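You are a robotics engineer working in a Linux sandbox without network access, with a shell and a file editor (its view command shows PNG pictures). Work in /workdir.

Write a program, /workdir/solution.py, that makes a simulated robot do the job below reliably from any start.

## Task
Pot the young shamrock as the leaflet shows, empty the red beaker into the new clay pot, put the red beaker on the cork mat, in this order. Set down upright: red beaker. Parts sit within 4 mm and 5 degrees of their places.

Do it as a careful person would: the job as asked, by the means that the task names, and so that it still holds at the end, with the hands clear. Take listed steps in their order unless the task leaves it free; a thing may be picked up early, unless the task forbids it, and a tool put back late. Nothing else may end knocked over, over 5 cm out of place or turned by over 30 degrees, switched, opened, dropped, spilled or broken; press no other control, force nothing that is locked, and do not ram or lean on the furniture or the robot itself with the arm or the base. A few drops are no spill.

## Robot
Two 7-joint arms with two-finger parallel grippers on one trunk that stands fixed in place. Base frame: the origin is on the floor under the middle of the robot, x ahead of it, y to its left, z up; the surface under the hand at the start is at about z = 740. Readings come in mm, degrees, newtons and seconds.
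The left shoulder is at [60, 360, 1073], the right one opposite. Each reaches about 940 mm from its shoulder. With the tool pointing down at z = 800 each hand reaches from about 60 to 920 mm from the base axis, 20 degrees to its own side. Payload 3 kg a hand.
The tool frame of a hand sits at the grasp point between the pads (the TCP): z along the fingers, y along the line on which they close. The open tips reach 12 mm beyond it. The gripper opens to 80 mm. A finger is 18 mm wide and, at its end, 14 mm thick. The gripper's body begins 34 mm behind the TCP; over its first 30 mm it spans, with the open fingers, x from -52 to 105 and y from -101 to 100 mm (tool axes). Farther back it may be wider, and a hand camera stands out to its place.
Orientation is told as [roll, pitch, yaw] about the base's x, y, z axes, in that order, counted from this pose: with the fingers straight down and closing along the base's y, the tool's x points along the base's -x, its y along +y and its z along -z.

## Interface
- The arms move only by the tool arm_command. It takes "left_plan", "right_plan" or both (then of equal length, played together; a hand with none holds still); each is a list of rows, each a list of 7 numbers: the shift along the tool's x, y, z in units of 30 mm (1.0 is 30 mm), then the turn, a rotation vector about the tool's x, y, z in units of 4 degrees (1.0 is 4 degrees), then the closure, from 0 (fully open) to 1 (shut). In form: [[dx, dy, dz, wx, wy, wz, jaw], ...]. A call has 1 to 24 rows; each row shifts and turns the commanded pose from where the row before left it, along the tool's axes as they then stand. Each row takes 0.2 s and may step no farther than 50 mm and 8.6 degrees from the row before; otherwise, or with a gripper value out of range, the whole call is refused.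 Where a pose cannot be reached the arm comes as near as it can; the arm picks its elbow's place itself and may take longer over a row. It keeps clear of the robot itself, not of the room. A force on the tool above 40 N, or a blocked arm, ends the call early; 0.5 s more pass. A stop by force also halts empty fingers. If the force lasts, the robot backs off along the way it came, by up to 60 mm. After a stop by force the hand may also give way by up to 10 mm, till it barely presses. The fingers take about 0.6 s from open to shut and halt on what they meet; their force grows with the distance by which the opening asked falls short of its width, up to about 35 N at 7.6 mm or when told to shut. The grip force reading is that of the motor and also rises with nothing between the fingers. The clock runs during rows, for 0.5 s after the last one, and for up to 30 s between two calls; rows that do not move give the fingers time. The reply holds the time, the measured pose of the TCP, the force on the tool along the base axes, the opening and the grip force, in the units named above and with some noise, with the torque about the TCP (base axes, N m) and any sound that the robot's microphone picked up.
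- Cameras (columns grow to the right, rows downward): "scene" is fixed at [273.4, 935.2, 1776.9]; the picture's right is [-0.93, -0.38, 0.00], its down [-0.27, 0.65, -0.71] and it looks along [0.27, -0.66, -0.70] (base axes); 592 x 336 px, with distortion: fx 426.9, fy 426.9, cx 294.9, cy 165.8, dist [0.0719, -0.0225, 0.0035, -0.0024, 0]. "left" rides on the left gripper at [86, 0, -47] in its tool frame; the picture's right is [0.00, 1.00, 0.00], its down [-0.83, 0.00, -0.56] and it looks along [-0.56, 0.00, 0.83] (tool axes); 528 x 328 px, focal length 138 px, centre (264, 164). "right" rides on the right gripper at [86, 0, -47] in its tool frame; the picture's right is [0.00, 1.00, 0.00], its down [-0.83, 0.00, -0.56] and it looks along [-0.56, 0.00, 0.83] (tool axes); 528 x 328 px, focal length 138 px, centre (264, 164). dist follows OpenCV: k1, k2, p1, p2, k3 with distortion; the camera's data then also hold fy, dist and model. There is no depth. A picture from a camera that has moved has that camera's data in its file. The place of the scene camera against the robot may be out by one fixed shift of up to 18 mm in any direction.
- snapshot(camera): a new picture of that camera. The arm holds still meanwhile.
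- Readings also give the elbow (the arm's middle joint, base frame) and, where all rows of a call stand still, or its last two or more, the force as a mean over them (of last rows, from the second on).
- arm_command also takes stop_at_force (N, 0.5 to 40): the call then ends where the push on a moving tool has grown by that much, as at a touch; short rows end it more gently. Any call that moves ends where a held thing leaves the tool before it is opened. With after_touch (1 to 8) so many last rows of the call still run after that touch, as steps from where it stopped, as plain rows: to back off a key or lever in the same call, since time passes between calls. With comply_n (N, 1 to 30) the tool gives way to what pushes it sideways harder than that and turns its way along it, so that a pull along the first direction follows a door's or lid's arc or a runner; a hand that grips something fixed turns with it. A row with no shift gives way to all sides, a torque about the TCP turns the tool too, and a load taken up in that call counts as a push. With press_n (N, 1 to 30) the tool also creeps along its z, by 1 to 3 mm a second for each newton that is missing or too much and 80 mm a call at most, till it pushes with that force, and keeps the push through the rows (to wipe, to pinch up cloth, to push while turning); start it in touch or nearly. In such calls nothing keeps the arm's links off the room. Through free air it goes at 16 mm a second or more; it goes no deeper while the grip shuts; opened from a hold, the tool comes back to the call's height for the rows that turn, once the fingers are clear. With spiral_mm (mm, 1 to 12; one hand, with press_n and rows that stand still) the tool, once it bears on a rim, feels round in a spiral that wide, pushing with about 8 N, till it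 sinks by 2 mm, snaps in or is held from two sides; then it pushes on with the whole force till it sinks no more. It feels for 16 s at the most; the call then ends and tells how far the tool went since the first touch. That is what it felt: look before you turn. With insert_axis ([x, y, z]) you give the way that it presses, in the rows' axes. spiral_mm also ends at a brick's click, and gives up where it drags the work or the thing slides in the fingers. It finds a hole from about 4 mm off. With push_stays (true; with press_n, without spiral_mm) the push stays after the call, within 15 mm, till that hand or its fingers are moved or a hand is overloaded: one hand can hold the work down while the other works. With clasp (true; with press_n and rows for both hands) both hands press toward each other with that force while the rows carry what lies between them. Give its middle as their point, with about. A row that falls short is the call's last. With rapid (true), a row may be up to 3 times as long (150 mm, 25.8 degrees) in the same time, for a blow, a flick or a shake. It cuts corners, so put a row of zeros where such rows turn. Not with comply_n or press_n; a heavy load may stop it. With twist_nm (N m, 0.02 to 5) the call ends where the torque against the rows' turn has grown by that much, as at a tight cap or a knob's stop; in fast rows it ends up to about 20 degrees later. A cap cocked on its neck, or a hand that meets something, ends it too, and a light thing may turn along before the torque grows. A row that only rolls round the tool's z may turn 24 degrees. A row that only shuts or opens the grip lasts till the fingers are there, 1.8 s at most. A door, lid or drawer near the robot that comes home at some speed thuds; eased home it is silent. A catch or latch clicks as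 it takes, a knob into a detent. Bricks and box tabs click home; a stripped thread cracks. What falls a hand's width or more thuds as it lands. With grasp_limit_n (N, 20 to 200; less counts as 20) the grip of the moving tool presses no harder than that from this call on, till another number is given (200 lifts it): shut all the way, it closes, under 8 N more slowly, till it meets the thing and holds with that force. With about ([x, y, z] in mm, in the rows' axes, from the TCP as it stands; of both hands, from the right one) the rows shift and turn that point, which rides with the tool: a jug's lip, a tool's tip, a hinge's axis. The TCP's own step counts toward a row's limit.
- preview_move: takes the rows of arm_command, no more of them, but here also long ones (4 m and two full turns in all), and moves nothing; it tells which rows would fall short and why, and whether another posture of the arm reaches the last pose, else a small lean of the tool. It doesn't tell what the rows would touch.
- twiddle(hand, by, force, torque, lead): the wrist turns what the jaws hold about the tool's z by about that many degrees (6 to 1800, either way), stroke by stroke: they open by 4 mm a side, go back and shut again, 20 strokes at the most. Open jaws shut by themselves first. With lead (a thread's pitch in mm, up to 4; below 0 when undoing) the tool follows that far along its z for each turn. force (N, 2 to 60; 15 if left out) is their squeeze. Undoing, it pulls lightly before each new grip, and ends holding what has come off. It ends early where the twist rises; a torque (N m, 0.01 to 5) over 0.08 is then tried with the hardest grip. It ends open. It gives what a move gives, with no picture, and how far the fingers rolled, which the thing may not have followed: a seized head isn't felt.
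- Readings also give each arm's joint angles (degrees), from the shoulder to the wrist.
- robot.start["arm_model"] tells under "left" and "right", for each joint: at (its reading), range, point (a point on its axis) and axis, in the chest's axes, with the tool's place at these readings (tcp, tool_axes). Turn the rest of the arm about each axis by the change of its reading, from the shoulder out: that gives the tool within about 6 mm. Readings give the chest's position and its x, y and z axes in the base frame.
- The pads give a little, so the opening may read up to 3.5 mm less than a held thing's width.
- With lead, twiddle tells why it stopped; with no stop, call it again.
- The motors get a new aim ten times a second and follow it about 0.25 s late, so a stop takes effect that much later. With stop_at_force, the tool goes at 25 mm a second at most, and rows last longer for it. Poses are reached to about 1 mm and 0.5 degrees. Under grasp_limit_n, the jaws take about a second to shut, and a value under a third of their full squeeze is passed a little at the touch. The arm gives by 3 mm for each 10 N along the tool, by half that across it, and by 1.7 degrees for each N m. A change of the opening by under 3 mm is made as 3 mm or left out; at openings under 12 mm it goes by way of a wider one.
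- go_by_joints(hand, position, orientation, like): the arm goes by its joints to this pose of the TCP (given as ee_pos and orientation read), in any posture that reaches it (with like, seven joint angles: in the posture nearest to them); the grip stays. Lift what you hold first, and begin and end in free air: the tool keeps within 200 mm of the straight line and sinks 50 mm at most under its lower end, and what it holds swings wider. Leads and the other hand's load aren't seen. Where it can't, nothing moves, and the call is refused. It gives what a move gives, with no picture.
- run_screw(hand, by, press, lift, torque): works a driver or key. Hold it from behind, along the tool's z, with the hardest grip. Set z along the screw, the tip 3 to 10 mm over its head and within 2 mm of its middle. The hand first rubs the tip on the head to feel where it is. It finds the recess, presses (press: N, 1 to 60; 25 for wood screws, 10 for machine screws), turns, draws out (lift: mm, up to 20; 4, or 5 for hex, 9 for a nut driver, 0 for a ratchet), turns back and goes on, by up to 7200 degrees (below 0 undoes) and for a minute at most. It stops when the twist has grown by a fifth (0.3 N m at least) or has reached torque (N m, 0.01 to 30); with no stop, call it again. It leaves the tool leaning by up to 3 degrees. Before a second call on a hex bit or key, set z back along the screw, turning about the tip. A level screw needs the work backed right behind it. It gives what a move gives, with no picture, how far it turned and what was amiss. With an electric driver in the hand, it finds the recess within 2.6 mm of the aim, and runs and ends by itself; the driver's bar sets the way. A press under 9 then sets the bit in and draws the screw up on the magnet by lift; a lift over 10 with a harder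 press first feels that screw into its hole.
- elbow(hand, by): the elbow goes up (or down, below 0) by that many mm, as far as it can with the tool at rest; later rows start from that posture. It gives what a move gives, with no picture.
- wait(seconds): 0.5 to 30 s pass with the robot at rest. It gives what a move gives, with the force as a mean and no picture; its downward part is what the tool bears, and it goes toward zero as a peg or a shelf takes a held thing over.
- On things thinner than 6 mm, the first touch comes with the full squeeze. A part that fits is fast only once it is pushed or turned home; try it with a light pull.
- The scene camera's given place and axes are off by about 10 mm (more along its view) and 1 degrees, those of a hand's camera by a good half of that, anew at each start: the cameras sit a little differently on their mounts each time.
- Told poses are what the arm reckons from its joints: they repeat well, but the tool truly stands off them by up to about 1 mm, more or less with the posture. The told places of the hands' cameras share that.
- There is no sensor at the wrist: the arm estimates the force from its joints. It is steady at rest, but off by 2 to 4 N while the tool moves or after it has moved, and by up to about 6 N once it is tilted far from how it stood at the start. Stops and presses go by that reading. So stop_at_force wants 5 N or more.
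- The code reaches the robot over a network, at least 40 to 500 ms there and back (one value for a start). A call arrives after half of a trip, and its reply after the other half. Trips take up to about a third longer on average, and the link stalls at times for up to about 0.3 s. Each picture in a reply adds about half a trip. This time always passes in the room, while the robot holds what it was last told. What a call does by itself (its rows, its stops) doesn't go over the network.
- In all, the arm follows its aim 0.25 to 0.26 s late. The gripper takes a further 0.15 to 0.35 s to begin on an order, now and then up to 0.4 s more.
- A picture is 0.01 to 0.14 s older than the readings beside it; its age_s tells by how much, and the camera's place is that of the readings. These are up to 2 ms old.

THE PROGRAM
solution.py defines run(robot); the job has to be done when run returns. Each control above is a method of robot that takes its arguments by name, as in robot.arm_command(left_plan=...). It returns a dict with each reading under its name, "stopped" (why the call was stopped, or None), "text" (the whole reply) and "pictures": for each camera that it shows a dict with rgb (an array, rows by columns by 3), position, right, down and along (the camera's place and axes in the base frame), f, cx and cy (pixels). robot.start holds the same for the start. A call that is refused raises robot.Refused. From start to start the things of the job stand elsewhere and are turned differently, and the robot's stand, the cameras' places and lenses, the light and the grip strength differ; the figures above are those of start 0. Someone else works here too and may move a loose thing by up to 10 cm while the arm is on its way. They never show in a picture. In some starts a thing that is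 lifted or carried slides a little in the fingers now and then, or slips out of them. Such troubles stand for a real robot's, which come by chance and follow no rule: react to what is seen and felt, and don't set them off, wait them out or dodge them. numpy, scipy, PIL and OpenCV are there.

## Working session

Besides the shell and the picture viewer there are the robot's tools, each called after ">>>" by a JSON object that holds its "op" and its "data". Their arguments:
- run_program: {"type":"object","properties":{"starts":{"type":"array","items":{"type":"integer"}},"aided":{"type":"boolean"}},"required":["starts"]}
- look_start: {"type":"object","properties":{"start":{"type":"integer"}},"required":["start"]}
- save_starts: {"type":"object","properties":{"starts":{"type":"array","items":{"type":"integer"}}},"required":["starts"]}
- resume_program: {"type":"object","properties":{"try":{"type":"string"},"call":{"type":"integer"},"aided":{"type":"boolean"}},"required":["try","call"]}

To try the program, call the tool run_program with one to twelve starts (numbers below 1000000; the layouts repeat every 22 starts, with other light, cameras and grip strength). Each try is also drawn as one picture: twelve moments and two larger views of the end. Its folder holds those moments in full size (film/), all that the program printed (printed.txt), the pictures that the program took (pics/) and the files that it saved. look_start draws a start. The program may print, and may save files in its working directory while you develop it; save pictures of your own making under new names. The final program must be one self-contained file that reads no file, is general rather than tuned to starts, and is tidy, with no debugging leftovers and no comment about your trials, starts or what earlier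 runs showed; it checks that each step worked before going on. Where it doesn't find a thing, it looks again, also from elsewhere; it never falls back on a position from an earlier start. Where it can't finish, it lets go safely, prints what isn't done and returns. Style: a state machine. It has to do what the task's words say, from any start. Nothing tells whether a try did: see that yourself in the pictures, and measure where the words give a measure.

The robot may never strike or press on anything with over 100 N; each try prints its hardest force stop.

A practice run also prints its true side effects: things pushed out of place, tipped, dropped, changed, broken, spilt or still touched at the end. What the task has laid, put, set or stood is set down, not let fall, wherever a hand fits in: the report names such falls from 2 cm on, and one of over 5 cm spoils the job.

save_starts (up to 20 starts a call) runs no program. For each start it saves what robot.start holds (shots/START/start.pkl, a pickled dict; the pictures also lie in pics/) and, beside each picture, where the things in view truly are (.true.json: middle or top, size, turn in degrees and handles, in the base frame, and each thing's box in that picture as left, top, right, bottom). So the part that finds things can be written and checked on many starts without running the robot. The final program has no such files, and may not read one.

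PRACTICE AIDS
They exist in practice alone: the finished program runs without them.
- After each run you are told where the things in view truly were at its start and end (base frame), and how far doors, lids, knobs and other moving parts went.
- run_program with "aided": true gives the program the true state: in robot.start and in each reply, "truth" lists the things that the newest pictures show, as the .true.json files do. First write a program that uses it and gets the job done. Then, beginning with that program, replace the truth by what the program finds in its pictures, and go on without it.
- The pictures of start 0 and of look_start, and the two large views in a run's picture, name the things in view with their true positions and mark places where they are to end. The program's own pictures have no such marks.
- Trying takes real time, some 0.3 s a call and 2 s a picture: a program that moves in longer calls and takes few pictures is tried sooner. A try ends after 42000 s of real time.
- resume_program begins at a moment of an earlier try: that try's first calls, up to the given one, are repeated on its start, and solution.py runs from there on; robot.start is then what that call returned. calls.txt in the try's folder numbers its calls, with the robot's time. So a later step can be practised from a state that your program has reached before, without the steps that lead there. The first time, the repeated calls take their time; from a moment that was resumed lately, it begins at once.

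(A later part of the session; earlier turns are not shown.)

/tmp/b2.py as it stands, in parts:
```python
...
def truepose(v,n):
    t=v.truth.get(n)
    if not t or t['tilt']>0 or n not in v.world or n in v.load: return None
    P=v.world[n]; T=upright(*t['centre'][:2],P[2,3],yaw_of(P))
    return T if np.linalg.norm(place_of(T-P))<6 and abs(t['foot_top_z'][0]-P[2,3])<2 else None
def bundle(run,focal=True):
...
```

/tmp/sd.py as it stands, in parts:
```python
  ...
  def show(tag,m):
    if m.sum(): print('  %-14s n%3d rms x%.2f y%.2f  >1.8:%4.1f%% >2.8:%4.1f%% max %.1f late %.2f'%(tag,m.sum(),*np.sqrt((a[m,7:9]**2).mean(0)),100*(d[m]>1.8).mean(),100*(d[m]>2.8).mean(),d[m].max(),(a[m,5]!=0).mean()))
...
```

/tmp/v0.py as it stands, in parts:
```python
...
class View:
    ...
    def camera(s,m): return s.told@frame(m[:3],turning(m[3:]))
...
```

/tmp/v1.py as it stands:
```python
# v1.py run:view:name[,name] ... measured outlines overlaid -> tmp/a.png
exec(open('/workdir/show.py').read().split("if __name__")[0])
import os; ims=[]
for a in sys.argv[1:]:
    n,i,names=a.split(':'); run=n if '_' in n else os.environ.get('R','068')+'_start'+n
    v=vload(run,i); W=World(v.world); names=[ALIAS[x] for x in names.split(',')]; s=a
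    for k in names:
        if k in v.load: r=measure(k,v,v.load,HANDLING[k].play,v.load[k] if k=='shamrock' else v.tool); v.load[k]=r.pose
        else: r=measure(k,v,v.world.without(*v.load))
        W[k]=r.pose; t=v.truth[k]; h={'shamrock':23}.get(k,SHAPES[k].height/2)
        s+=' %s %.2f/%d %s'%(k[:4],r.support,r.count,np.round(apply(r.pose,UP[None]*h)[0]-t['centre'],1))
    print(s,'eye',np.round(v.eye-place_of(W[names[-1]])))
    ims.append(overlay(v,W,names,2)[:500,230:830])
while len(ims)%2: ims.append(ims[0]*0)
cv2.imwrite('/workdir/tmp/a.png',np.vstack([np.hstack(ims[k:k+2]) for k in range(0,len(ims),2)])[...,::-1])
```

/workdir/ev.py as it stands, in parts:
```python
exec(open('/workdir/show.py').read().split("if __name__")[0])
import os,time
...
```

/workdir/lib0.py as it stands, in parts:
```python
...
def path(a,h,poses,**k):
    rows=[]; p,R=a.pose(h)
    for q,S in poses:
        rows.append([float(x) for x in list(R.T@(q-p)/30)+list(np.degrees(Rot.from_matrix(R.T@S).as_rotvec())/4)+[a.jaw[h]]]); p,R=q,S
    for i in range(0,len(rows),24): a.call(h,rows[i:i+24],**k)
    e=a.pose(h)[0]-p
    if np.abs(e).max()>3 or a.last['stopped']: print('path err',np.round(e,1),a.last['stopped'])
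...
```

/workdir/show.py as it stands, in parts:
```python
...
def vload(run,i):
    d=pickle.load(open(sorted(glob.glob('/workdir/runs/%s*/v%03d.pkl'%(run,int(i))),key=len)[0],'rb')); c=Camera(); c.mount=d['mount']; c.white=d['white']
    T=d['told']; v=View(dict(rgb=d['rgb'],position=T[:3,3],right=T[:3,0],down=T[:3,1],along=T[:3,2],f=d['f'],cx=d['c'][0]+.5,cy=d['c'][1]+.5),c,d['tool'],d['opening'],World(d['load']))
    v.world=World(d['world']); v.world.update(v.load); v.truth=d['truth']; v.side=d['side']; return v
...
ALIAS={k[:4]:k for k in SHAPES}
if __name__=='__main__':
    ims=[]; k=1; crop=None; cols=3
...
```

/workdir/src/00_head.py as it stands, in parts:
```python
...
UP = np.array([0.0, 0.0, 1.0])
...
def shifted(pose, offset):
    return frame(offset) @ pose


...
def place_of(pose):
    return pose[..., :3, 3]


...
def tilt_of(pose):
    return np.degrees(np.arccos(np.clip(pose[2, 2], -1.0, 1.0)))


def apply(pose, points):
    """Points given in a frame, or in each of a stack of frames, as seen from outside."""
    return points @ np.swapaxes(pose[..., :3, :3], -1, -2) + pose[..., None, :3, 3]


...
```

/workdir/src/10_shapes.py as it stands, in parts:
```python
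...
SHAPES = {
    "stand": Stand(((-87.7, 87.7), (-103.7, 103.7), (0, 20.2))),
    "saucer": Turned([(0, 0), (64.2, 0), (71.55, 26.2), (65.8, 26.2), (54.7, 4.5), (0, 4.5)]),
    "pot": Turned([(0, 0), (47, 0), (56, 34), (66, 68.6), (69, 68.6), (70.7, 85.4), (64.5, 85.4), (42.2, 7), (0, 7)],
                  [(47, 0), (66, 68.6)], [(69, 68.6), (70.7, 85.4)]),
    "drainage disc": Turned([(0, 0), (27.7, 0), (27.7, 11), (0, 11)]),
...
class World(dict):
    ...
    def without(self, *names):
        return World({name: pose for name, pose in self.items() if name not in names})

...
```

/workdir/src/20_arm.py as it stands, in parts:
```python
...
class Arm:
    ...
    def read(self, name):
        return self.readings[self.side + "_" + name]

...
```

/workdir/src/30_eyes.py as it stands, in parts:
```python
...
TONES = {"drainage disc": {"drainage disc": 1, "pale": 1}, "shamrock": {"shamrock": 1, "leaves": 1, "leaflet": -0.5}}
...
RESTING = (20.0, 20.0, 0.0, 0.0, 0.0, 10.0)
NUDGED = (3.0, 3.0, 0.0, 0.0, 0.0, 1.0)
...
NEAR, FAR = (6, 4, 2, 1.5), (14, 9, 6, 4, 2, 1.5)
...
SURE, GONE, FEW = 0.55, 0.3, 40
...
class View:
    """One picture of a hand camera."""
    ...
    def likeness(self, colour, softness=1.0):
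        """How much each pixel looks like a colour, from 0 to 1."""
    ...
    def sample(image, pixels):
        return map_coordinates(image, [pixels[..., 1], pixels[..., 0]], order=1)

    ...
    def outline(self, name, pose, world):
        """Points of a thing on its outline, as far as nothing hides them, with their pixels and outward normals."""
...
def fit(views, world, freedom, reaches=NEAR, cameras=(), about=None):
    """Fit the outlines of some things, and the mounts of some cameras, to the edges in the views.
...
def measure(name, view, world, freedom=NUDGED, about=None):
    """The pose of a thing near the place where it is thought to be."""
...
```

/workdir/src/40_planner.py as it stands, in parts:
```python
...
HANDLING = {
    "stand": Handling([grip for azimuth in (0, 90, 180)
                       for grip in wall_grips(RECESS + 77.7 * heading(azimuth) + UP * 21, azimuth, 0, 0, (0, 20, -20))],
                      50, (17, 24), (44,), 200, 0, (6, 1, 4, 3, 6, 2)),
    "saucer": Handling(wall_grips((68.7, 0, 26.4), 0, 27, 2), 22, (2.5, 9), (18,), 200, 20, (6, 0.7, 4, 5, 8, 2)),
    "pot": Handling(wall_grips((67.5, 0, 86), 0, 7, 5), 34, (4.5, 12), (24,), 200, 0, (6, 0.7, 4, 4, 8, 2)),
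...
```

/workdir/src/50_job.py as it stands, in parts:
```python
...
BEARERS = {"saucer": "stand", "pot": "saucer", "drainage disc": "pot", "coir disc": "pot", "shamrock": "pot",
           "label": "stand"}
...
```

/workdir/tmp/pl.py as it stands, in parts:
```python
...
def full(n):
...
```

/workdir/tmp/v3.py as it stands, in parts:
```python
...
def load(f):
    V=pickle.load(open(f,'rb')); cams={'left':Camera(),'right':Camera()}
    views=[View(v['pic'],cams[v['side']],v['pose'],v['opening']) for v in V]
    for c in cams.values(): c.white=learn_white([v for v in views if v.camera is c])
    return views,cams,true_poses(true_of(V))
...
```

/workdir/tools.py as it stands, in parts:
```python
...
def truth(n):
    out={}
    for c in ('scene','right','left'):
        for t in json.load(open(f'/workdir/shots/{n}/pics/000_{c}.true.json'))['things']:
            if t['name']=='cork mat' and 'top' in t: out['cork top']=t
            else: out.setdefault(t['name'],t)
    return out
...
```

```bash
cd /workdir && ls tmp/b2_* && cat > /tmp/b3.py <<'E'
import pickle,glob,numpy as np,collections,sys
np.set_printoptions(suppress=True,linewidth=200)
for name in ('pot','saucer','beaker','coir disc'):
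    rows=[]
    for f in glob.glob('/workdir/tmp/b2_*_1.pkl'):
        M,out=pickle.load(open(f,'rb'))
        for n,i,X,rmm,d,rpx,eye in out:
            if n!=name: continue
            az=np.degrees(np.arctan2(X[:,1],X[:,0])-np.arctan2(eye[1],eye[0])); az=np.abs((az+180)%360-180)
            el=np.degrees(np.arctan2(eye[2]-X[:,2],np.hypot(*(eye[:2]-X[:,:2]).T)))
            rows.append(np.column_stack([X[:,2],az,el,d,rmm,rpx,np.full(len(d),np.hypot(*eye[:2]))]))
    R=np.vstack(rows); print(name,len(R))
    zs={'pot':[(-1,1),(1,67),(67,69),(69,85),(85,90)],'saucer':[(-1,1),(1,26),(26,30)],'beaker':[(-1,1),(1,139),(139,150)],'coir disc':[(-1,1),(1,11),(11,20)]}[name]
    for z in zs:
        for d in ((0,130),(130,200),(200,300),(300,600)):
            s='z%s d%s '%(z,d)
            for az in ((0,45),(45,90),(90,135),(135,181)):
                m=(R[:,0]>z[0])&(R[:,0]<=z[1])&(R[:,3]>d[0])&(R[:,3]<=d[1])&(R[:,1]>=az[0])&(R[:,1]<az[1])
                s+=' | %5d %5.2fmm %5.2fpx sd%.2f'%(m.sum(),np.median(R[m,4]),np.median(R[m,5]),1.48*np.median(np.abs(R[m,5]-np.median(R[m,5])))) if m.sum()>30 else ' | '+' '*28
            if 'mm' in s: print(s)
E
python3 /tmp/b3.py
```

```text
tmp/b2_068_start14_1.pkl
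tmp/b2_068_start15_1.pkl
tmp/b2_068_start16_1.pkl
tmp/b2_068_start17_1.pkl
tmp/b2_068_start18_1.pkl
tmp/b2_068_start19_1.pkl
tmp/b2_068_start20_1.pkl
tmp/b2_068_start21_1.pkl
pot 55096
z(-1, 1) d(130, 200)  |  1837  0.06mm  0.05px sd0.32 |                              |                              |                             
z(-1, 1) d(200, 300)  |   880 -0.04mm -0.02px sd0.27 |    76  0.50mm  0.27px sd0.32 |                              |                             
z(-1, 1) d(300, 600)  |  1570  0.83mm  0.30px sd0.29 |   806  0.51mm  0.19px sd0.27 |                              |                             
z(1, 67) d(0, 130)  |   248 -0.47mm -0.47px sd0.25 |    45 -0.38mm -0.38px sd0.14 |                              |                             
z(1, 67) d(130, 200)  |   898 -0.59mm -0.52px sd0.30 |    42 -0.60mm -0.53px sd0.27 |                              |                             
z(1, 67) d(200, 300)  |   139 -0.81mm -0.47px sd0.29 |  2037 -0.26mm -0.14px sd0.24 |                              |                             
z(1, 67) d(300, 600)  |    40 -0.37mm -0.16px sd0.29 |  6317 -0.40mm -0.16px sd0.23 |                              |                             
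z(67, 69) d(0, 130)  |  2808  0.13mm  0.13px sd0.18 |    84  0.07mm  0.07px sd0.20 |                              |                             
z(67, 69) d(130, 200)  |  1235  0.09mm  0.07px sd0.21 |    58  0.24mm  0.22px sd0.25 |                              |                             
z(67, 69) d(200, 300)  |   791  0.01mm  0.01px sd0.23 |   791  0.16mm  0.09px sd0.25 |                              |                             
z(67, 69) d(300, 600)  |   148 -0.93mm -0.36px sd0.49 |  1561  0.16mm  0.06px sd0.29 |                              |                             
z(69, 85) d(0, 130)  |   249 -0.16mm -0.16px sd0.21 |   496 -0.15mm -0.15px sd0.22 |                              |                             
z(69, 85) d(130, 200)  |    72 -0.40mm -0.32px sd0.20 |    70 -0.12mm -0.11px sd0.21 |                              |                             
z(69, 85) d(200, 300)  |                              |   764 -0.06mm -0.04px sd0.22 |                              |                             
z(69, 85) d(300, 600)  |                              |  1647 -0.08mm -0.03px sd0.24 |                              |                             
z(85, 90) d(0, 130)  |   742 -0.15mm -0.15px sd0.20 |  1945 -0.11mm -0.11px sd0.24 |                              |                             
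z(85, 90) d(130, 200)  |  1586 -0.25mm -0.22px sd0.42 |  3836 -0.10mm -0.09px sd0.31 |  3788  0.03mm  0.02px sd0.41 |  2284 -0.27mm -0.22px sd0.45
z(85, 90) d(200, 300)  |  1607 -0.24mm -0.15px sd0.53 |  2286 -0.17mm -0.10px sd0.28 |  2615  0.05mm  0.03px sd0.40 |  1505 -0.20mm -0.13px sd0.30
z(85, 90) d(300, 600)  |                              |   787  0.16mm  0.06px sd0.41 |  3314  0.11mm  0.04px sd0.41 |  3035 -0.52mm -0.18px sd0.39
saucer 25935
z(-1, 1) d(0, 130)  |  1186  0.12mm  0.12px sd0.21 |                              |                              |                             
z(-1, 1) d(130, 200)  |   444 -0.03mm -0.03px sd0.28 |    58 -0.34mm -0.31px sd0.33 |                              |                             
z(-1, 1) d(200, 300)  |    54  0.29mm  0.15px sd0.27 |                              |                              |                             
z(-1, 1) d(300, 600)  |   880  0.56mm  0.20px sd0.30 |   159 -0.01mm -0.00px sd0.26 |                              |                             
z(1, 26) d(0, 130)  |    53  0.11mm  0.11px sd0.57 |   355  0.32mm  0.32px sd0.52 |                              |                             
z(1, 26) d(130, 200)  |   121 -0.09mm -0.07px sd0.33 |   202  0.24mm  0.23px sd0.47 |                              |                             
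z(1, 26) d(200, 300)  |    39  0.04mm  0.02px sd0.23 |   338  0.35mm  0.19px sd0.51 |                              |                             
z(1, 26) d(300, 600)  |    76  0.29mm  0.12px sd0.28 |   736  0.62mm  0.22px sd0.44 |                              |                             
z(26, 30) d(0, 130)  |   455 -0.02mm -0.02px sd0.41 |   316  0.04mm  0.04px sd0.30 |                              |                             
z(26, 30) d(130, 200)  |  4458 -0.03mm -0.03px sd0.26 |  2766  0.03mm  0.02px sd0.22 |   663  0.00mm  0.00px sd0.24 |   455  0.08mm  0.06px sd0.26
z(26, 30) d(200, 300)  |  1902 -0.04mm -0.02px sd0.20 |  1721 -0.06mm -0.03px sd0.20 |  1000 -0.11mm -0.06px sd0.18 |  1404  0.03mm  0.02px sd0.21
z(26, 30) d(300, 600)  |   415  0.21mm  0.09px sd0.18 |  1915  0.03mm  0.01px sd0.23 |  1959 -0.03mm -0.01px sd0.23 |  1784  0.05mm  0.02px sd0.19
beaker 53328
z(-1, 1) d(130, 200)  |   958  0.35mm  0.27px sd0.30 |   414 -0.24mm -0.19px sd0.32 |                              |                             
z(-1, 1) d(200, 300)  |  1786  0.31mm  0.17px sd0.26 |   927 -0.19mm -0.11px sd0.30 |                              |                             
z(-1, 1) d(300, 600)  |  1931  0.83mm  0.32px sd0.24 |  1350  0.46mm  0.17px sd0.35 |                              |                             
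z(1, 139) d(0, 130)  |   155 -0.04mm -0.04px sd0.29 |  6429 -0.10mm -0.10px sd0.16 |                              |                             
z(1, 139) d(130, 200)  |                              |  5400 -0.28mm -0.23px sd0.26 |                              |                             
z(1, 139) d(200, 300)  |                              |  7294 -0.38mm -0.22px sd0.29 |                              |                             
z(1, 139) d(300, 600)  |                              | 11664 -0.17mm -0.07px sd0.23 |                              |                             
z(139, 150) d(0, 130)  |                              |   886  0.08mm  0.08px sd0.32 |  2087 -0.02mm -0.02px sd0.24 |  2116 -0.13mm -0.13px sd0.26
z(139, 150) d(130, 200)  |   442  0.41mm  0.30px sd0.39 |   974  0.30mm  0.24px sd0.46 |  1682  0.04mm  0.03px sd0.41 |  1971  0.02mm  0.01px sd0.32
z(139, 150) d(200, 300)  |                              |   233  0.39mm  0.25px sd0.52 |   851  0.03mm  0.02px sd0.44 |  1067 -0.11mm -0.06px sd0.41
z(139, 150) d(300, 600)  |                              |   107  0.03mm  0.01px sd0.50 |   875 -0.10mm -0.04px sd0.47 |  1677  0.12mm  0.05px sd0.43
coir disc 10626
z(-1, 1) d(0, 130)  |   973  0.09mm  0.09px sd0.14 |   385 -0.04mm -0.04px sd0.21 |                              |                             
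z(-1, 1) d(130, 200)  |   311  0.12mm  0.11px sd0.30 |   221 -0.04mm -0.04px sd0.37 |                              |                             
z(-1, 1) d(200, 300)  |   390  0.03mm  0.02px sd0.34 |   339  0.16mm  0.09px sd0.36 |                              |                             
z(-1, 1) d(300, 600)  |   743  0.41mm  0.15px sd0.19 |   501  0.23mm  0.08px sd0.16 |                              |                             
z(1, 11) d(0, 130)  |                              |   338 -0.22mm -0.22px sd0.18 |                              |                             
z(1, 11) d(130, 200)  |                              |   137 -0.21mm -0.19px sd0.45 |                              |                             
z(1, 11) d(200, 300)  |                              |   207 -0.17mm -0.09px sd0.17 |                              |                             
z(1, 11) d(300, 600)  |                              |   300 -0.06mm -0.02px sd0.17 |                              |                             
z(11, 20) d(0, 130)  |                              |   358 -0.13mm -0.13px sd0.16 |   553  0.07mm  0.07px sd0.16 |   468 -0.03mm -0.03px sd0.14
z(11, 20) d(130, 200)  |   228  0.06mm  0.05px sd0.27 |   371  0.00mm  0.00px sd0.28 |   582  0.07mm  0.06px sd0.23 |   726  0.04mm  0.04px sd0.18
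z(11, 20) d(200, 300)  |                              |   128  0.03mm  0.02px sd0.27 |   370  0.18mm  0.09px sd0.23 |   401  0.02mm  0.01px sd0.19
z(11, 20) d(300, 600)  |                              |   119  0.09mm  0.04px sd0.17 |   625  0.35mm  0.12px sd0.17 |   836  0.27mm  0.09px sd0.16
```

```bash
cd /workdir && cat /tmp/st2.py; python3 /tmp/st2.py 068; python3 /tmp/v1.py 20:45:pot 18:47:coir,pot 15:19:pot,sauc 19:33:pot
```

```text
import re,glob,sys,numpy as np,collections
R=collections.defaultdict(list); E=r'e\(([-\d.]+),([-\d.]+)'
for f in sum([sorted(glob.glob('/workdir/runs/%s*/log.txt'%p)) for p in sys.argv[1:]],[]):
    held=None; st=None; n=f.split('start')[1].split('/')[0]; last=None
    for l in open(f):
        m=re.search(r'choose == ([\w ]+): ([\w ]+?) (left|right)',l)
        if m: name=m[2]; last=None
        m=re.search(r'weigh_up v(\d+) True o\S+ prior'+E+r'.*? s([\d.]+)/\d+ '+E,l)
        if m: held=(m[1],np.array([float(m[k]) for k in ((5,6) if float(m[4])>.55 else (2,3))]),float(m[4]))
        m=re.search(r'confirm v(\d+) (\w+) True s([\d.]+)/\d+ '+E,l)
        if m:
            e=np.array([float(m[4]),float(m[5])])
            if held and held[0]==m[1]: last=(*(held[1]-e),n,m[1],held[2])
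            if m[2]=='stand': st=(m[1],e)
        if 'REL' in l and last and name!='beaker': R['aim '+name].append(last); last=None
        m=re.search(r'examine v(\d+) ([\w ]+?) True s?([\d.]+)\S* '+E,l)
        if m and st and st[0]==m[1]: R['check '+m[2]].append((*(np.array([float(m[4]),float(m[5])])-st[1]),n,m[1],float(m[3])))
for k in sorted(R):
    a=np.array([x[:2] for x in R[k]]); d=np.hypot(*a.T)
    print('%-20s n%d mean %.1f %.1f rms %.2f %.2f'%(k,len(a),*a.mean(0),*np.sqrt((a**2).mean(0))),' '.join('%s:v%s(%.1f,%.1f)s%.2f'%(*R[k][i][2:4],*a[i],R[k][i][4]) for i in np.argsort(-d)[:4]))
aim coir disc        n8 mean -0.8 0.1 rms 1.62 0.98 20:v45(-3.8,-0.3)s0.92 18:v47(-1.9,2.4)s0.59 21:v35(-1.3,-0.4)s0.62 19:v34(1.0,-0.1)s0.90
aim drainage disc    n8 mean 0.4 -0.3 rms 0.97 0.96 14:v28(0.8,-1.8)s0.26 17:v28(0.8,-1.3)s0.00 19:v28(1.3,0.5)s0.12 20:v34(-1.3,0.3)s0.56
aim label            n8 mean 0.1 -0.2 rms 1.04 0.85 14:v57(1.8,1.4)s0.83 20:v105(-1.5,-0.2)s0.91 15:v65(-1.1,1.0)s0.94 16:v73(1.1,-0.7)s0.80
aim pot              n9 mean 0.4 0.1 rms 2.02 0.84 18:v28(5.8,2.1)s0.41 15:v25(-1.1,-0.6)s0.93 21:v23(-1.0,-0.5)s0.77 14:v22(-0.1,-1.0)s0.64
aim saucer           n8 mean 0.3 0.8 rms 1.46 1.29 15:v19(3.2,2.2)s0.71 18:v17(-1.3,2.0)s0.92 16:v16(-0.8,1.8)s0.72 20:v22(1.7,-0.2)s0.71
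aim shamrock         n14 mean 0.1 0.7 rms 1.44 1.89 20:v88(1.5,4.5)s0.53 18:v62(-4.4,1.5)s0.53 16:v60(0.7,3.7)s0.53 20:v60(0.8,3.1)s0.55
check coir disc      n8 mean 0.4 -0.0 rms 0.47 0.48 21:v36(0.9,0.6)s0.94 15:v52(0.4,-0.9)s0.98 17:v35(0.7,-0.3)s1.00 19:v35(0.4,0.3)s1.00
check drainage disc  n8 mean 0.3 0.1 rms 0.64 0.39 16:v41(1.1,-0.0)s0.85 15:v39(0.9,-0.2)s0.78 21:v30(0.6,0.7)s0.81 17:v29(0.8,0.0)s0.84
check label          n8 mean 0.1 -0.1 rms 0.30 0.42 17:v58(0.4,-1.0)s0.98 14:v58(0.1,0.5)s1.00 15:v66(-0.5,-0.1)s1.00 21:v49(0.4,-0.2)s0.98
check pot            n9 mean 0.5 0.1 rms 0.87 0.48 20:v29(2.2,0.3)s0.56 16:v23(1.0,-1.1)s0.74 19:v23(-0.4,0.6)s0.82 21:v24(0.5,0.4)s0.93
check saucer         n8 mean 0.3 -0.1 rms 0.52 0.28 14:v17(0.9,-0.1)s1.00 21:v18(0.8,0.2)s1.00 16:v17(0.3,-0.7)s1.00 17:v17(0.6,0.0)s1.00
check shamrock       n14 mean -0.8 0.2 rms 0.99 0.73 21:v43(-1.1,1.6)s0.95 18:v63(-1.6,0.9)s0.96 14:v52(-1.4,0.4)s0.95 17:v41(-1.2,-0.8)s0.93
20:45:pot pot 0.73/177 [ 3.4 -0.5 -0.8] eye [-84.   4. 143.]
18:47:coir,pot coir 0.59/95 [-0.7  3.1  0.3] pot 0.71/228 [ 1.2  0.7 -0.8] eye [   7. -103.  137.]
15:19:pot,sauc pot 1.00/3 [ 0.8  0.1 -0.3] sauc 0.71/191 [ 2.8 -0.7 -1.2] eye [-130.  -19.   74.]
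19:33:pot pot 0.00/0 [-0.1  0.1 -0.8] eye [ 57. 399.  28.]
```

View /workdir/tmp/a.png

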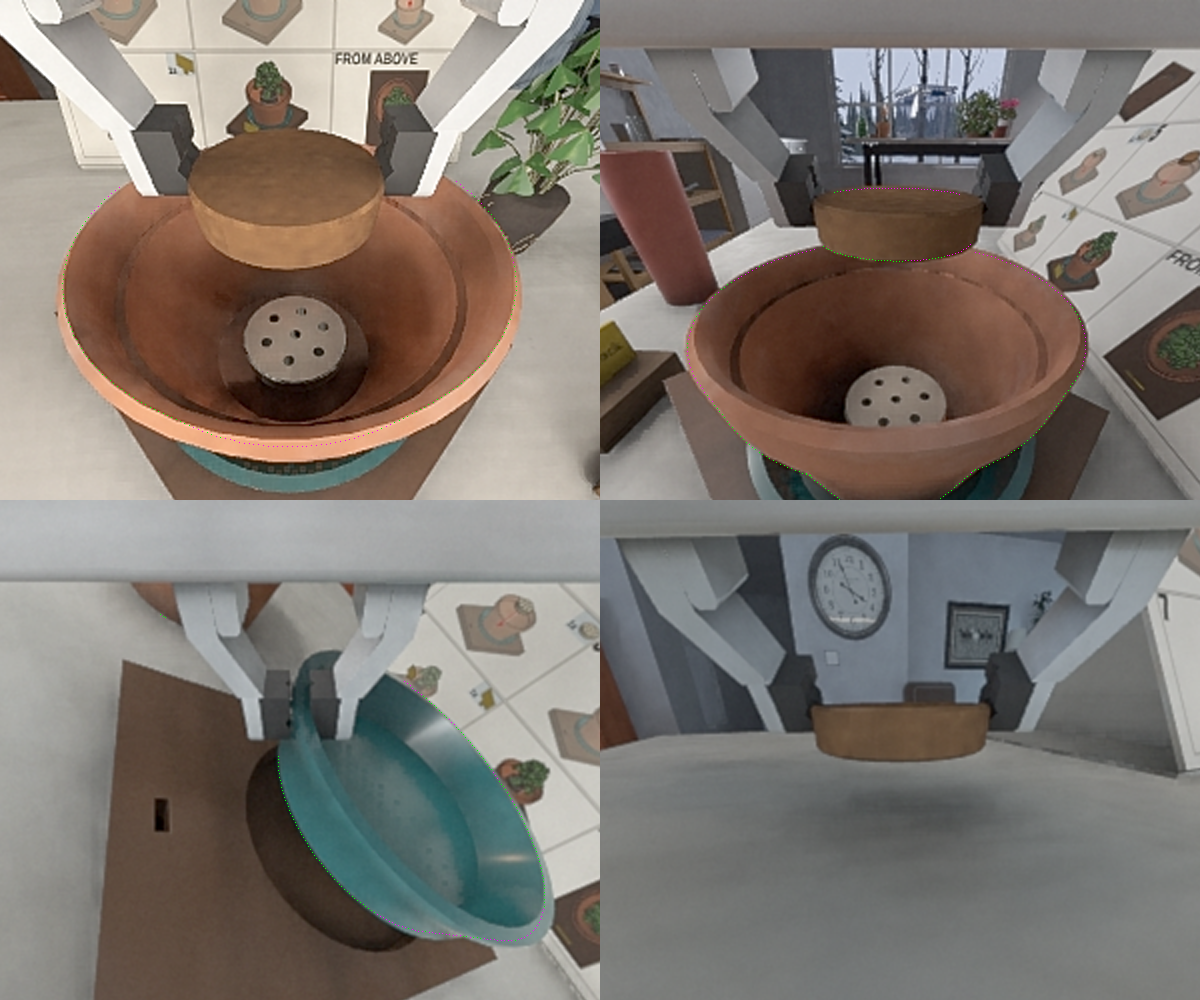

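```bash
cd /workdir && for d in runs/*; do n=$(ls $d/v*.pkl 2>/dev/null | wc -l); [ $n -gt 30 ] && echo -n "$(basename $d):$n "; done; echo
```

```text
019_start4:44 036_start3:45 036_start4:97 037_start2:77 037_start3:40 037_start4:41 037_start7:37 038_start3:70 038_start4:65 038_start7:66 041_start3:112 041_start4:104 044_start0:73 044_start1:79 044_start2:37 044_start5:33 044_start6:93 044_start7:70 052_start10:104 052_start11:209 052_start12:88 052_start13:81 052_start8:129 052_start9:61 068_start14:74 068_start15:82 068_start16:90 068_start17:75 068_start18:85 068_start19:96 068_start20:122 068_start21:78 
```

```bash
cd /workdir && cat > /tmp/e4.py <<'E'
# e4.py VARIANTFILE|- [cats] : offline fits with the priors that the runs had
import sys,glob,pickle,collections,os; sys.path.insert(0,'/workdir')
os.environ['OMP_NUM_THREADS']=os.environ['OPENBLAS_NUM_THREADS']='1'
exec(open('/workdir/show.py').read().split("if __name__")[0])
cv2.setNumThreads(1)
def centre(n,P): return apply(P,UP[None]*{'shamrock':23}.get(n,SHAPES[n].height/2))[0]
def listing():
    C=[]
    for d in sorted(glob.glob('/workdir/runs/0[456][428]_*')):
        r=d.split('/')[-1]
        if r[:3] not in('044','052','068'): continue
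        for f in sorted(glob.glob(d+'/v*.pkl'))[10:]:
            i=int(f[-7:-4]); v=vload(r,i)
            for n in v.world:
                t=v.truth.get(n)
                if not t or n in('leaflet','block') or np.linalg.norm(centre(n,v.world[n])-t['centre'])>(12 if n in v.load else 7): continue
                rel=v.eye-place_of(v.world[n]); dist=np.linalg.norm(rel)
                if n in v.load: C.append(('held',r,i,n))
                elif t['tilt']>1 or n in('shamrock','drainage disc'): continue
                elif v.load:
                    k=next(iter(v.load))
                    if BEARERS.get(k)==n and np.linalg.norm(place_of(v.load[k]-v.world[n])[:2])<(100 if k=='label' else 25): C.append(('bearer',r,i,n))
                elif np.hypot(*rel[:2])<(25 if n in('stand','mat') else 6) and dist<330: C.append(('top',r,i,n))
    return C
def one(c):
    cat,r,i,n=c; v=vload(r,i)
    if cat=='held': res=measure(n,v,v.load,HANDLING[n].play,v.load[n] if n=='shamrock' else v.tool); P=v.load[n]
    else:
        P=v.world[n]; res=measure(n,v,v.world.without(*v.load),RESTING if cat=='top' and n not in('stand','mat') else NUDGED)
    t=v.truth[n]['centre']
    return c,(centre(n,res.pose)-t)[:2],(centre(n,P)-t)[:2],res.support,res.count
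def report(R,worst=3):
    G=collections.defaultdict(list)
    for x in R: G[x[0][0],x[0][3]].append(x)
    for k in sorted(G):
        g=G[k]; e=np.array([np.linalg.norm(x[1]) for x in g]); p=np.array([np.linalg.norm(x[2]) for x in g]); s=np.array([x[3] for x in g]); ok=(s>SURE)&(np.array([x[4] for x in g])>=FEW*(k[0]!='held')); u=np.where(ok,e,p)
        print('%-7s%-5s n%3d sure%3d sup %.2f rms fit %.2f prior %.2f used %.2f >2.5:%2d '%(k[0],k[1][:4],len(g),ok.sum(),s.mean(),np.sqrt(np.mean(e[ok]**2)) if ok.any() else 0,np.sqrt(np.mean(p**2)),np.sqrt(np.mean(u**2)),(u>2.5).sum()),' '.join('%s:%d=%.1f/%.2f'%(g[j][0][1].replace('_start','_'),g[j][0][2],u[j],s[j]) for j in np.argsort(-u)[:worst]))
if __name__=='__main__':
    if not os.path.exists('/workdir/tmp/e4.pkl'): pickle.dump(listing(),open('/workdir/tmp/e4.pkl','wb'))
    C=pickle.load(open('/workdir/tmp/e4.pkl','rb'))
    if sys.argv[1]!='-': exec(open(sys.argv[1]).read())
    if len(sys.argv)>2: C=[c for c in C if any(w in c[0]+':'+c[3] for w in sys.argv[2].split(','))]
    import multiprocessing as mp
    R=mp.Pool(2).map(one,C,4); report(R); pickle.dump(R,open('/workdir/tmp/e4_last.pkl','wb'))
E
time python3 /tmp/e4.py -
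```

```text
bearer pot   n 88 sure 88 sup 0.82 rms fit 1.25 prior 1.97 used 1.25 >2.5: 3  068_20:43=3.5/0.73 068_20:44=3.5/0.84 068_20:45=3.4/0.73
bearer sauc  n 29 sure 29 sup 0.98 rms fit 0.96 prior 1.21 used 0.96 >2.5: 0  044_5:28=2.0/1.00 068_16:22=1.5/1.00 068_17:22=1.4/0.80
bearer stan  n 41 sure 41 sup 0.95 rms fit 1.37 prior 1.14 used 1.37 >2.5: 3  044_6:23=3.7/0.82 044_6:24=3.3/0.78 068_15:19=2.9/0.94
held   beak  n181 sure127 sup 0.65 rms fit 1.21 prior 1.25 used 1.24 >2.5: 9  052_10:90=3.0/0.98 052_10:94=3.0/0.99 068_17:69=2.9/0.52
held   coir  n 64 sure 63 sup 0.93 rms fit 1.17 prior 1.30 used 1.27 >2.5: 3  068_18:46=4.0/0.54 068_18:47=3.2/0.59 052_13:39=2.9/1.00
held   drai  n 54 sure 43 sup 0.74 rms fit 1.57 prior 2.11 used 1.74 >2.5: 7  044_2:37=3.7/0.03 044_0:29=3.1/0.11 068_18:39=2.9/0.73
held   labe  n 34 sure 34 sup 0.91 rms fit 1.25 prior 1.36 used 1.25 >2.5: 0  068_14:57=2.4/0.83 068_14:56=2.3/0.85 068_18:67=2.0/0.90
held   pot   n 50 sure 43 sup 0.79 rms fit 1.08 prior 2.97 used 2.67 >2.5: 7  068_18:28=7.0/0.41 068_18:27=7.0/0.39 068_18:23=6.9/0.39
held   sauc  n 45 sure 45 sup 0.83 rms fit 1.42 prior 1.60 used 1.42 >2.5: 5  044_2:16=4.2/0.71 044_2:15=3.0/0.74 068_15:19=2.9/0.71
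held   sham  n 66 sure 41 sup 0.61 rms fit 1.10 prior 2.96 used 2.58 >2.5:22  068_16:60=5.1/0.53 052_8:68=4.9/0.44 052_8:70=4.8/0.37
held   stan  n  6 sure  6 sup 0.94 rms fit 2.35 prior 2.53 used 2.35 >2.5: 2  052_12:15=4.4/0.97 052_12:16=3.0/0.93 044_6:16=1.5/0.98
top    beak  n 16 sure 16 sup 0.87 rms fit 0.79 prior 1.11 used 0.79 >2.5: 0  068_20:119=1.6/0.67 052_11:163=1.1/0.95 052_11:148=1.1/0.89
top    coir  n 40 sure 13 sup 0.31 rms fit 1.00 prior 1.91 used 1.65 >2.5: 7  068_20:82=3.7/0.00 068_20:75=3.7/0.00 068_20:89=3.3/0.00
top    mat   n  3 sure  3 sup 0.93 rms fit 0.57 prior 0.51 used 0.57 >2.5: 0  068_17:72=0.9/0.98 044_1:79=0.4/0.94 068_20:119=0.2/0.86
top    pot   n 73 sure 70 sup 0.82 rms fit 1.26 prior 1.53 used 1.24 >2.5: 1  044_0:32=3.1/0.92 044_0:25=2.3/0.82 068_15:60=2.2/0.71
top    sauc  n 79 sure 14 sup 0.17 rms fit 1.38 prior 1.44 used 1.34 >2.5: 5  068_20:35=2.8/0.00 052_10:45=2.8/0.00 052_10:60=2.7/0.00
top    stan  n124 sure124 sup 0.98 rms fit 1.08 prior 1.57 used 1.08 >2.5: 0  052_8:30=2.4/0.83 068_15:20=2.2/0.97 052_8:17=2.1/1.00
real	0m33.447s
user	1m2.792s
sys	0m1.265s
```

```bash
cd /workdir && cat > /tmp/va.py <<'E'
def measure(name, view, world, freedom=NUDGED, about=None):
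    fits = [fit([view], world, {name: freedom}, reaches, about=about)[name]
            for reaches in ([(3,2,1.5),NEAR] if freedom is NUDGED else [(3,2,1.5),NEAR, FAR])]
    return max(fits, key=lambda each: each.support)
E
cat > /tmp/vb.py <<'E'
from scipy.ndimage import gaussian_filter
def edges(self, colour, pixels, normals, reach):
        steps = np.arange(-reach - 3, reach + 3.01, 0.25)
        line = pixels[:, None] + steps[:, None] * normals[:, None]
        rgb = np.stack([self.sample(self.rgb[..., c], line) for c in range(3)], axis=-1)
        far=np.array([2.,3,4,5,6])
        def code(o):
            l=pixels[:, None] + o[:, None] * normals[:, None]
            c=np.log(np.stack([self.sample(self.rgb[..., k], l) for k in range(3)], axis=-1)/self.camera.white+.02)
            f=np.stack([(c[...,0]-c[...,1])/.06+12,(c[...,1]-c[...,2])/.06+12,c.mean(-1)/.2+18],-1)
            return np.clip(np.rint(f).astype(int),0,23)
        H=[]
        for s in (-1,1):
            h=np.zeros((24,24,24),np.float32); np.add.at(h,tuple(code(s*far).reshape(-1,3).T),1); H.append(gaussian_filter(h,.6))
        P=(H[0]+.05)/(H[0]+H[1]+.1)
        ad=P[tuple(np.moveaxis(code(steps),-1,0))]
        rgb = 3 * rgb - 2 * self.camera.white * np.mean(rgb / self.camera.white, axis=-1, keepdims=True)
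        tones = TONES.get(colour, {colour: 1, "leaflet": -0.5})
        inner = sum(share * self.likeness(tone, 6) for tone, share in tones.items())
        like = np.cumsum(self.sample(inner, line)*(1-MIX)+MIX*ad, axis=1)
        contrast = np.linalg.norm(rgb[:, 15:-9] - rgb[:, 9:-15], axis=-1)
        ending = (like[:, 9:-15] - like[:, :-24] - like[:, 24:] + like[:, 15:-9]) / 9
        peak = np.zeros(contrast.shape, bool)
        peak[:, 1:-1] = (contrast[:, 1:-1] >= contrast[:, :-2]) & (contrast[:, 1:-1] >= contrast[:, 2:])
        score = peak * (contrast > 4) * (ending > 0.05) * ending * contrast
        score *= 1 - 0.4 * (steps[12:-12] / reach) ** 2
        best = score.argmax(axis=1).clip(1, score.shape[1] - 2)
        before, top, after = (np.take_along_axis(contrast, best[:, None] + k, axis=1)[:, 0] for k in (-1, 0, 1))
        fraction = np.clip(0.5 * (before - after) / np.minimum(before - 2 * top + after, -1e-6), -1, 1)
        return steps[best + 12] + 0.25 * fraction, score.max(axis=1, initial=0.0) > 0
View.edges=edges; MIX=float(os.environ.get('MIX',.6))
E
python3 /tmp/e4.py /tmp/va.py bearer,held,top:pot | cut -c1-150; echo;  python3 /tmp/e4.py /tmp/vb.py bearer,held,top:pot | cut -c1-150
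```

```text
bearer pot   n 88 sure 88 sup 0.82 rms fit 1.24 prior 1.97 used 1.24 >2.5: 3  068_20:44=3.5/0.84 068_20:45=3.4/0.73 068_20:43=3.2/0.75
bearer sauc  n 29 sure 29 sup 0.98 rms fit 0.96 prior 1.21 used 0.96 >2.5: 0  044_5:28=2.0/1.00 068_16:22=1.5/1.00 068_17:22=1.4/0.80
bearer stan  n 41 sure 41 sup 0.95 rms fit 1.24 prior 1.14 used 1.24 >2.5: 2  044_6:24=3.3/0.78 068_15:19=2.9/0.96 068_18:17=2.4/0.82
held   beak  n181 sure127 sup 0.65 rms fit 1.21 prior 1.25 used 1.24 >2.5: 9  052_10:90=3.0/0.98 052_10:94=3.0/0.99 068_17:69=2.9/0.52
held   coir  n 64 sure 63 sup 0.93 rms fit 1.17 prior 1.30 used 1.27 >2.5: 3  068_18:46=4.0/0.54 068_18:47=3.2/0.59 052_13:39=2.9/1.00
held   drai  n 54 sure 43 sup 0.74 rms fit 1.57 prior 2.11 used 1.74 >2.5: 7  044_2:37=3.7/0.03 044_0:29=3.1/0.11 068_18:39=2.9/0.73
held   labe  n 34 sure 34 sup 0.91 rms fit 1.25 prior 1.36 used 1.25 >2.5: 0  068_14:57=2.4/0.83 068_14:56=2.3/0.85 068_18:67=2.0/0.90
held   pot   n 50 sure 43 sup 0.79 rms fit 1.08 prior 2.97 used 2.67 >2.5: 7  068_18:28=7.0/0.41 068_18:27=7.0/0.39 068_18:23=6.9/0.39
held   sauc  n 45 sure 45 sup 0.84 rms fit 1.37 prior 1.60 used 1.37 >2.5: 4  044_2:16=4.2/0.71 068_15:19=3.1/0.72 044_2:15=3.0/0.74
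held   sham  n 66 sure 42 sup 0.61 rms fit 1.15 prior 2.96 used 2.57 >2.5:21  068_16:60=5.1/0.53 052_8:68=4.9/0.44 052_8:70=4.8/0.37
held   stan  n  6 sure  6 sup 0.95 rms fit 2.35 prior 2.53 used 2.35 >2.5: 2  052_12:15=4.4/0.97 052_12:16=3.0/0.93 044_6:16=1.5/0.99
top    pot   n 73 sure 70 sup 0.83 rms fit 1.26 prior 1.53 used 1.24 >2.5: 1  044_0:32=3.1/0.92 044_0:25=2.3/0.85 068_15:60=2.2/0.71

bearer pot   n 88 sure 88 sup 0.94 rms fit 1.30 prior 1.97 used 1.30 >2.5: 3  068_20:52=4.8/0.61 068_20:44=3.5/0.89 068_20:45=3.4/0.74
bearer sauc  n 29 sure 29 sup 0.99 rms fit 0.96 prior 1.21 used 0.96 >2.5: 0  044_5:28=2.0/1.00 068_16:22=1.5/1.00 068_17:22=1.4/1.00
bearer stan  n 41 sure 41 sup 0.95 rms fit 1.21 prior 1.14 used 1.21 >2.5: 2  044_6:24=3.3/0.76 068_15:19=2.9/0.94 068_18:17=2.4/0.83
held   beak  n181 sure128 sup 0.69 rms fit 1.19 prior 1.25 used 1.23 >2.5: 9  052_10:90=3.0/0.98 052_10:94=3.0/0.99 068_17:69=2.9/0.37
held   coir  n 64 sure 63 sup 0.95 rms fit 1.17 prior 1.30 used 1.26 >2.5: 3  068_18:46=4.0/0.54 068_18:47=3.2/0.59 052_13:39=2.9/1.00
held   drai  n 54 sure 52 sup 0.91 rms fit 1.56 prior 2.11 used 1.64 >2.5: 5  044_2:37=3.7/0.52 068_18:39=3.0/0.79 052_13:27=2.8/0.94
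held   labe  n 34 sure 34 sup 0.92 rms fit 1.29 prior 1.36 used 1.29 >2.5: 0  068_14:57=2.4/0.84 068_14:56=2.3/0.85 068_16:73=2.3/0.97
held   pot   n 50 sure 43 sup 0.83 rms fit 1.09 prior 2.97 used 2.68 >2.5: 7  068_18:28=7.0/0.33 068_18:27=7.0/0.37 068_18:23=6.9/0.37
held   sauc  n 45 sure 45 sup 0.90 rms fit 1.11 prior 1.60 used 1.11 >2.5: 1  068_15:19=2.7/0.75 068_21:15=2.0/0.96 052_12:23=1.9/0.97
held   sham  n 66 sure 57 sup 0.67 rms fit 1.42 prior 2.96 used 2.10 >2.5:15  068_16:60=5.1/0.52 052_8:68=4.9/0.47 052_8:70=4.8/0.43
held   stan  n  6 sure  6 sup 0.96 rms fit 2.35 prior 2.53 used 2.35 >2.5: 2  052_12:15=4.4/0.98 052_12:16=3.0/0.95 044_6:16=1.5/0.99
top    pot   n 73 sure 73 sup 0.89 rms fit 1.21 prior 1.53 used 1.21 >2.5: 1  044_0:32=3.0/0.92 044_0:25=2.3/0.92 052_11:26=2.2/0.90
```

```bash
cd /workdir && cat > /tmp/v2.py <<'E'
# v2.py run:view:name ... outlines at the TRUE place (red) and as fitted (green)
exec(open('/tmp/e4.py').read().split("if __name__=='__main__':\n    if not")[0])
if os.environ.get('V'): exec(open(os.environ['V']).read())
ims=[]
for a in sys.argv[1:]:
    r,i,n=a.split(':'); r=r.replace('_','_start'); n=ALIAS[n]; v=vload(r,i)
    W=v.load if n in v.load else v.world.without(*v.load)
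    res=measure(n,v,W,HANDLING[n].play,v.load[n] if n=='shamrock' else v.tool) if n in v.load else measure(n,v,W)
    d=v.truth[n]['centre']-centre(n,res.pose); T=shifted(res.pose,d*(1,1,0)); k=3
    im=up(np.clip((v.rgb/255)**.75*255,0,255).astype(np.uint8),k).copy()
    for P,c in ((T,(255,0,0)),(res.pose,(0,255,0))):
        X,u,N=v.outline(n,P,W)
        for p in u[::2]: cv2.circle(im,tuple(np.rint((p+.5)*k-.5).astype(int).tolist()),1,c,-1)
    c=np.clip((u.min(0)+u.max(0))/2,(130,90),(528-130,328-90)).astype(int); ims.append(im[(c[1]-90)*k:(c[1]+90)*k,(c[0]-130)*k:(c[0]+130)*k][::-1,::-1])
    print(a,'sup %.2f'%res.support,-d.round(1),'tilt %.1f'%tilt_of(res.pose),v.truth[n]['tilt'],v.truth[n]['foot_top_z'],v.side,place_of(v.camera.mount).round(1))
while len(ims)%2: ims.append(ims[0]*0)
cv2.imwrite('/workdir/tmp/a.png',np.vstack([np.hstack(ims[k:k+2]) for k in range(0,len(ims),2)])[...,::-1])
E
V=/tmp/vb.py python3 /tmp/v2.py 068_20:44:pot\  068_18:47:coir 044_6:24:stan 068_15:19:stan; python3 - <<'E'
import sys; sys.argv=['',]
E
cd /workdir; python3 /tmp/b2.py 1 20 18 15
```

```text
068_start20 r survey [-2.8 -4.   9.6  0.5  0.5  0.2] diff [-0.23 -0.49  0.68  0.04  0.05  0.06] f -0.0051
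068_start20 l survey [-2.6 -4.8 13.2 -0.1 -0.2  0. ] diff [-0.08 -0.66  0.17 -0.1  -0.06  0.02] f -0.0001
068_start18 r survey [ 0.5 -2.2 -2.  -0.1 -0.4 -0. ] diff [ 0.11 -0.59  0.37  0.06  0.12  0.12] f -0.0019
068_start18 l survey [ 2.5 -1.2  7.  -0.4 -0.   0.3] diff [ 0.57 -1.56  1.21 -0.17 -0.05  0.1 ] f -0.0044
068_start15 r survey [ 0.1 -0.2 -7.9 -0.2  0.2 -0.3] diff [ 0.15  0.68  0.89  0.11 -0.04  0.03] f -0.0010
068_start15 l survey [-4.  -4.8 -6.  -0.5  0.  -0.5] diff [-0.15 -0.07  1.48  0.04  0.01  0.05] f -0.0019Traceback (most recent call last):
  File "/tmp/v2.py", line 6, in <module>
    r,i,n=a.split(':'); r=r.replace('_','_start'); n=ALIAS[n]; v=vload(r,i)
                                                     ~~~~~^^^
KeyError: 'pot '
```

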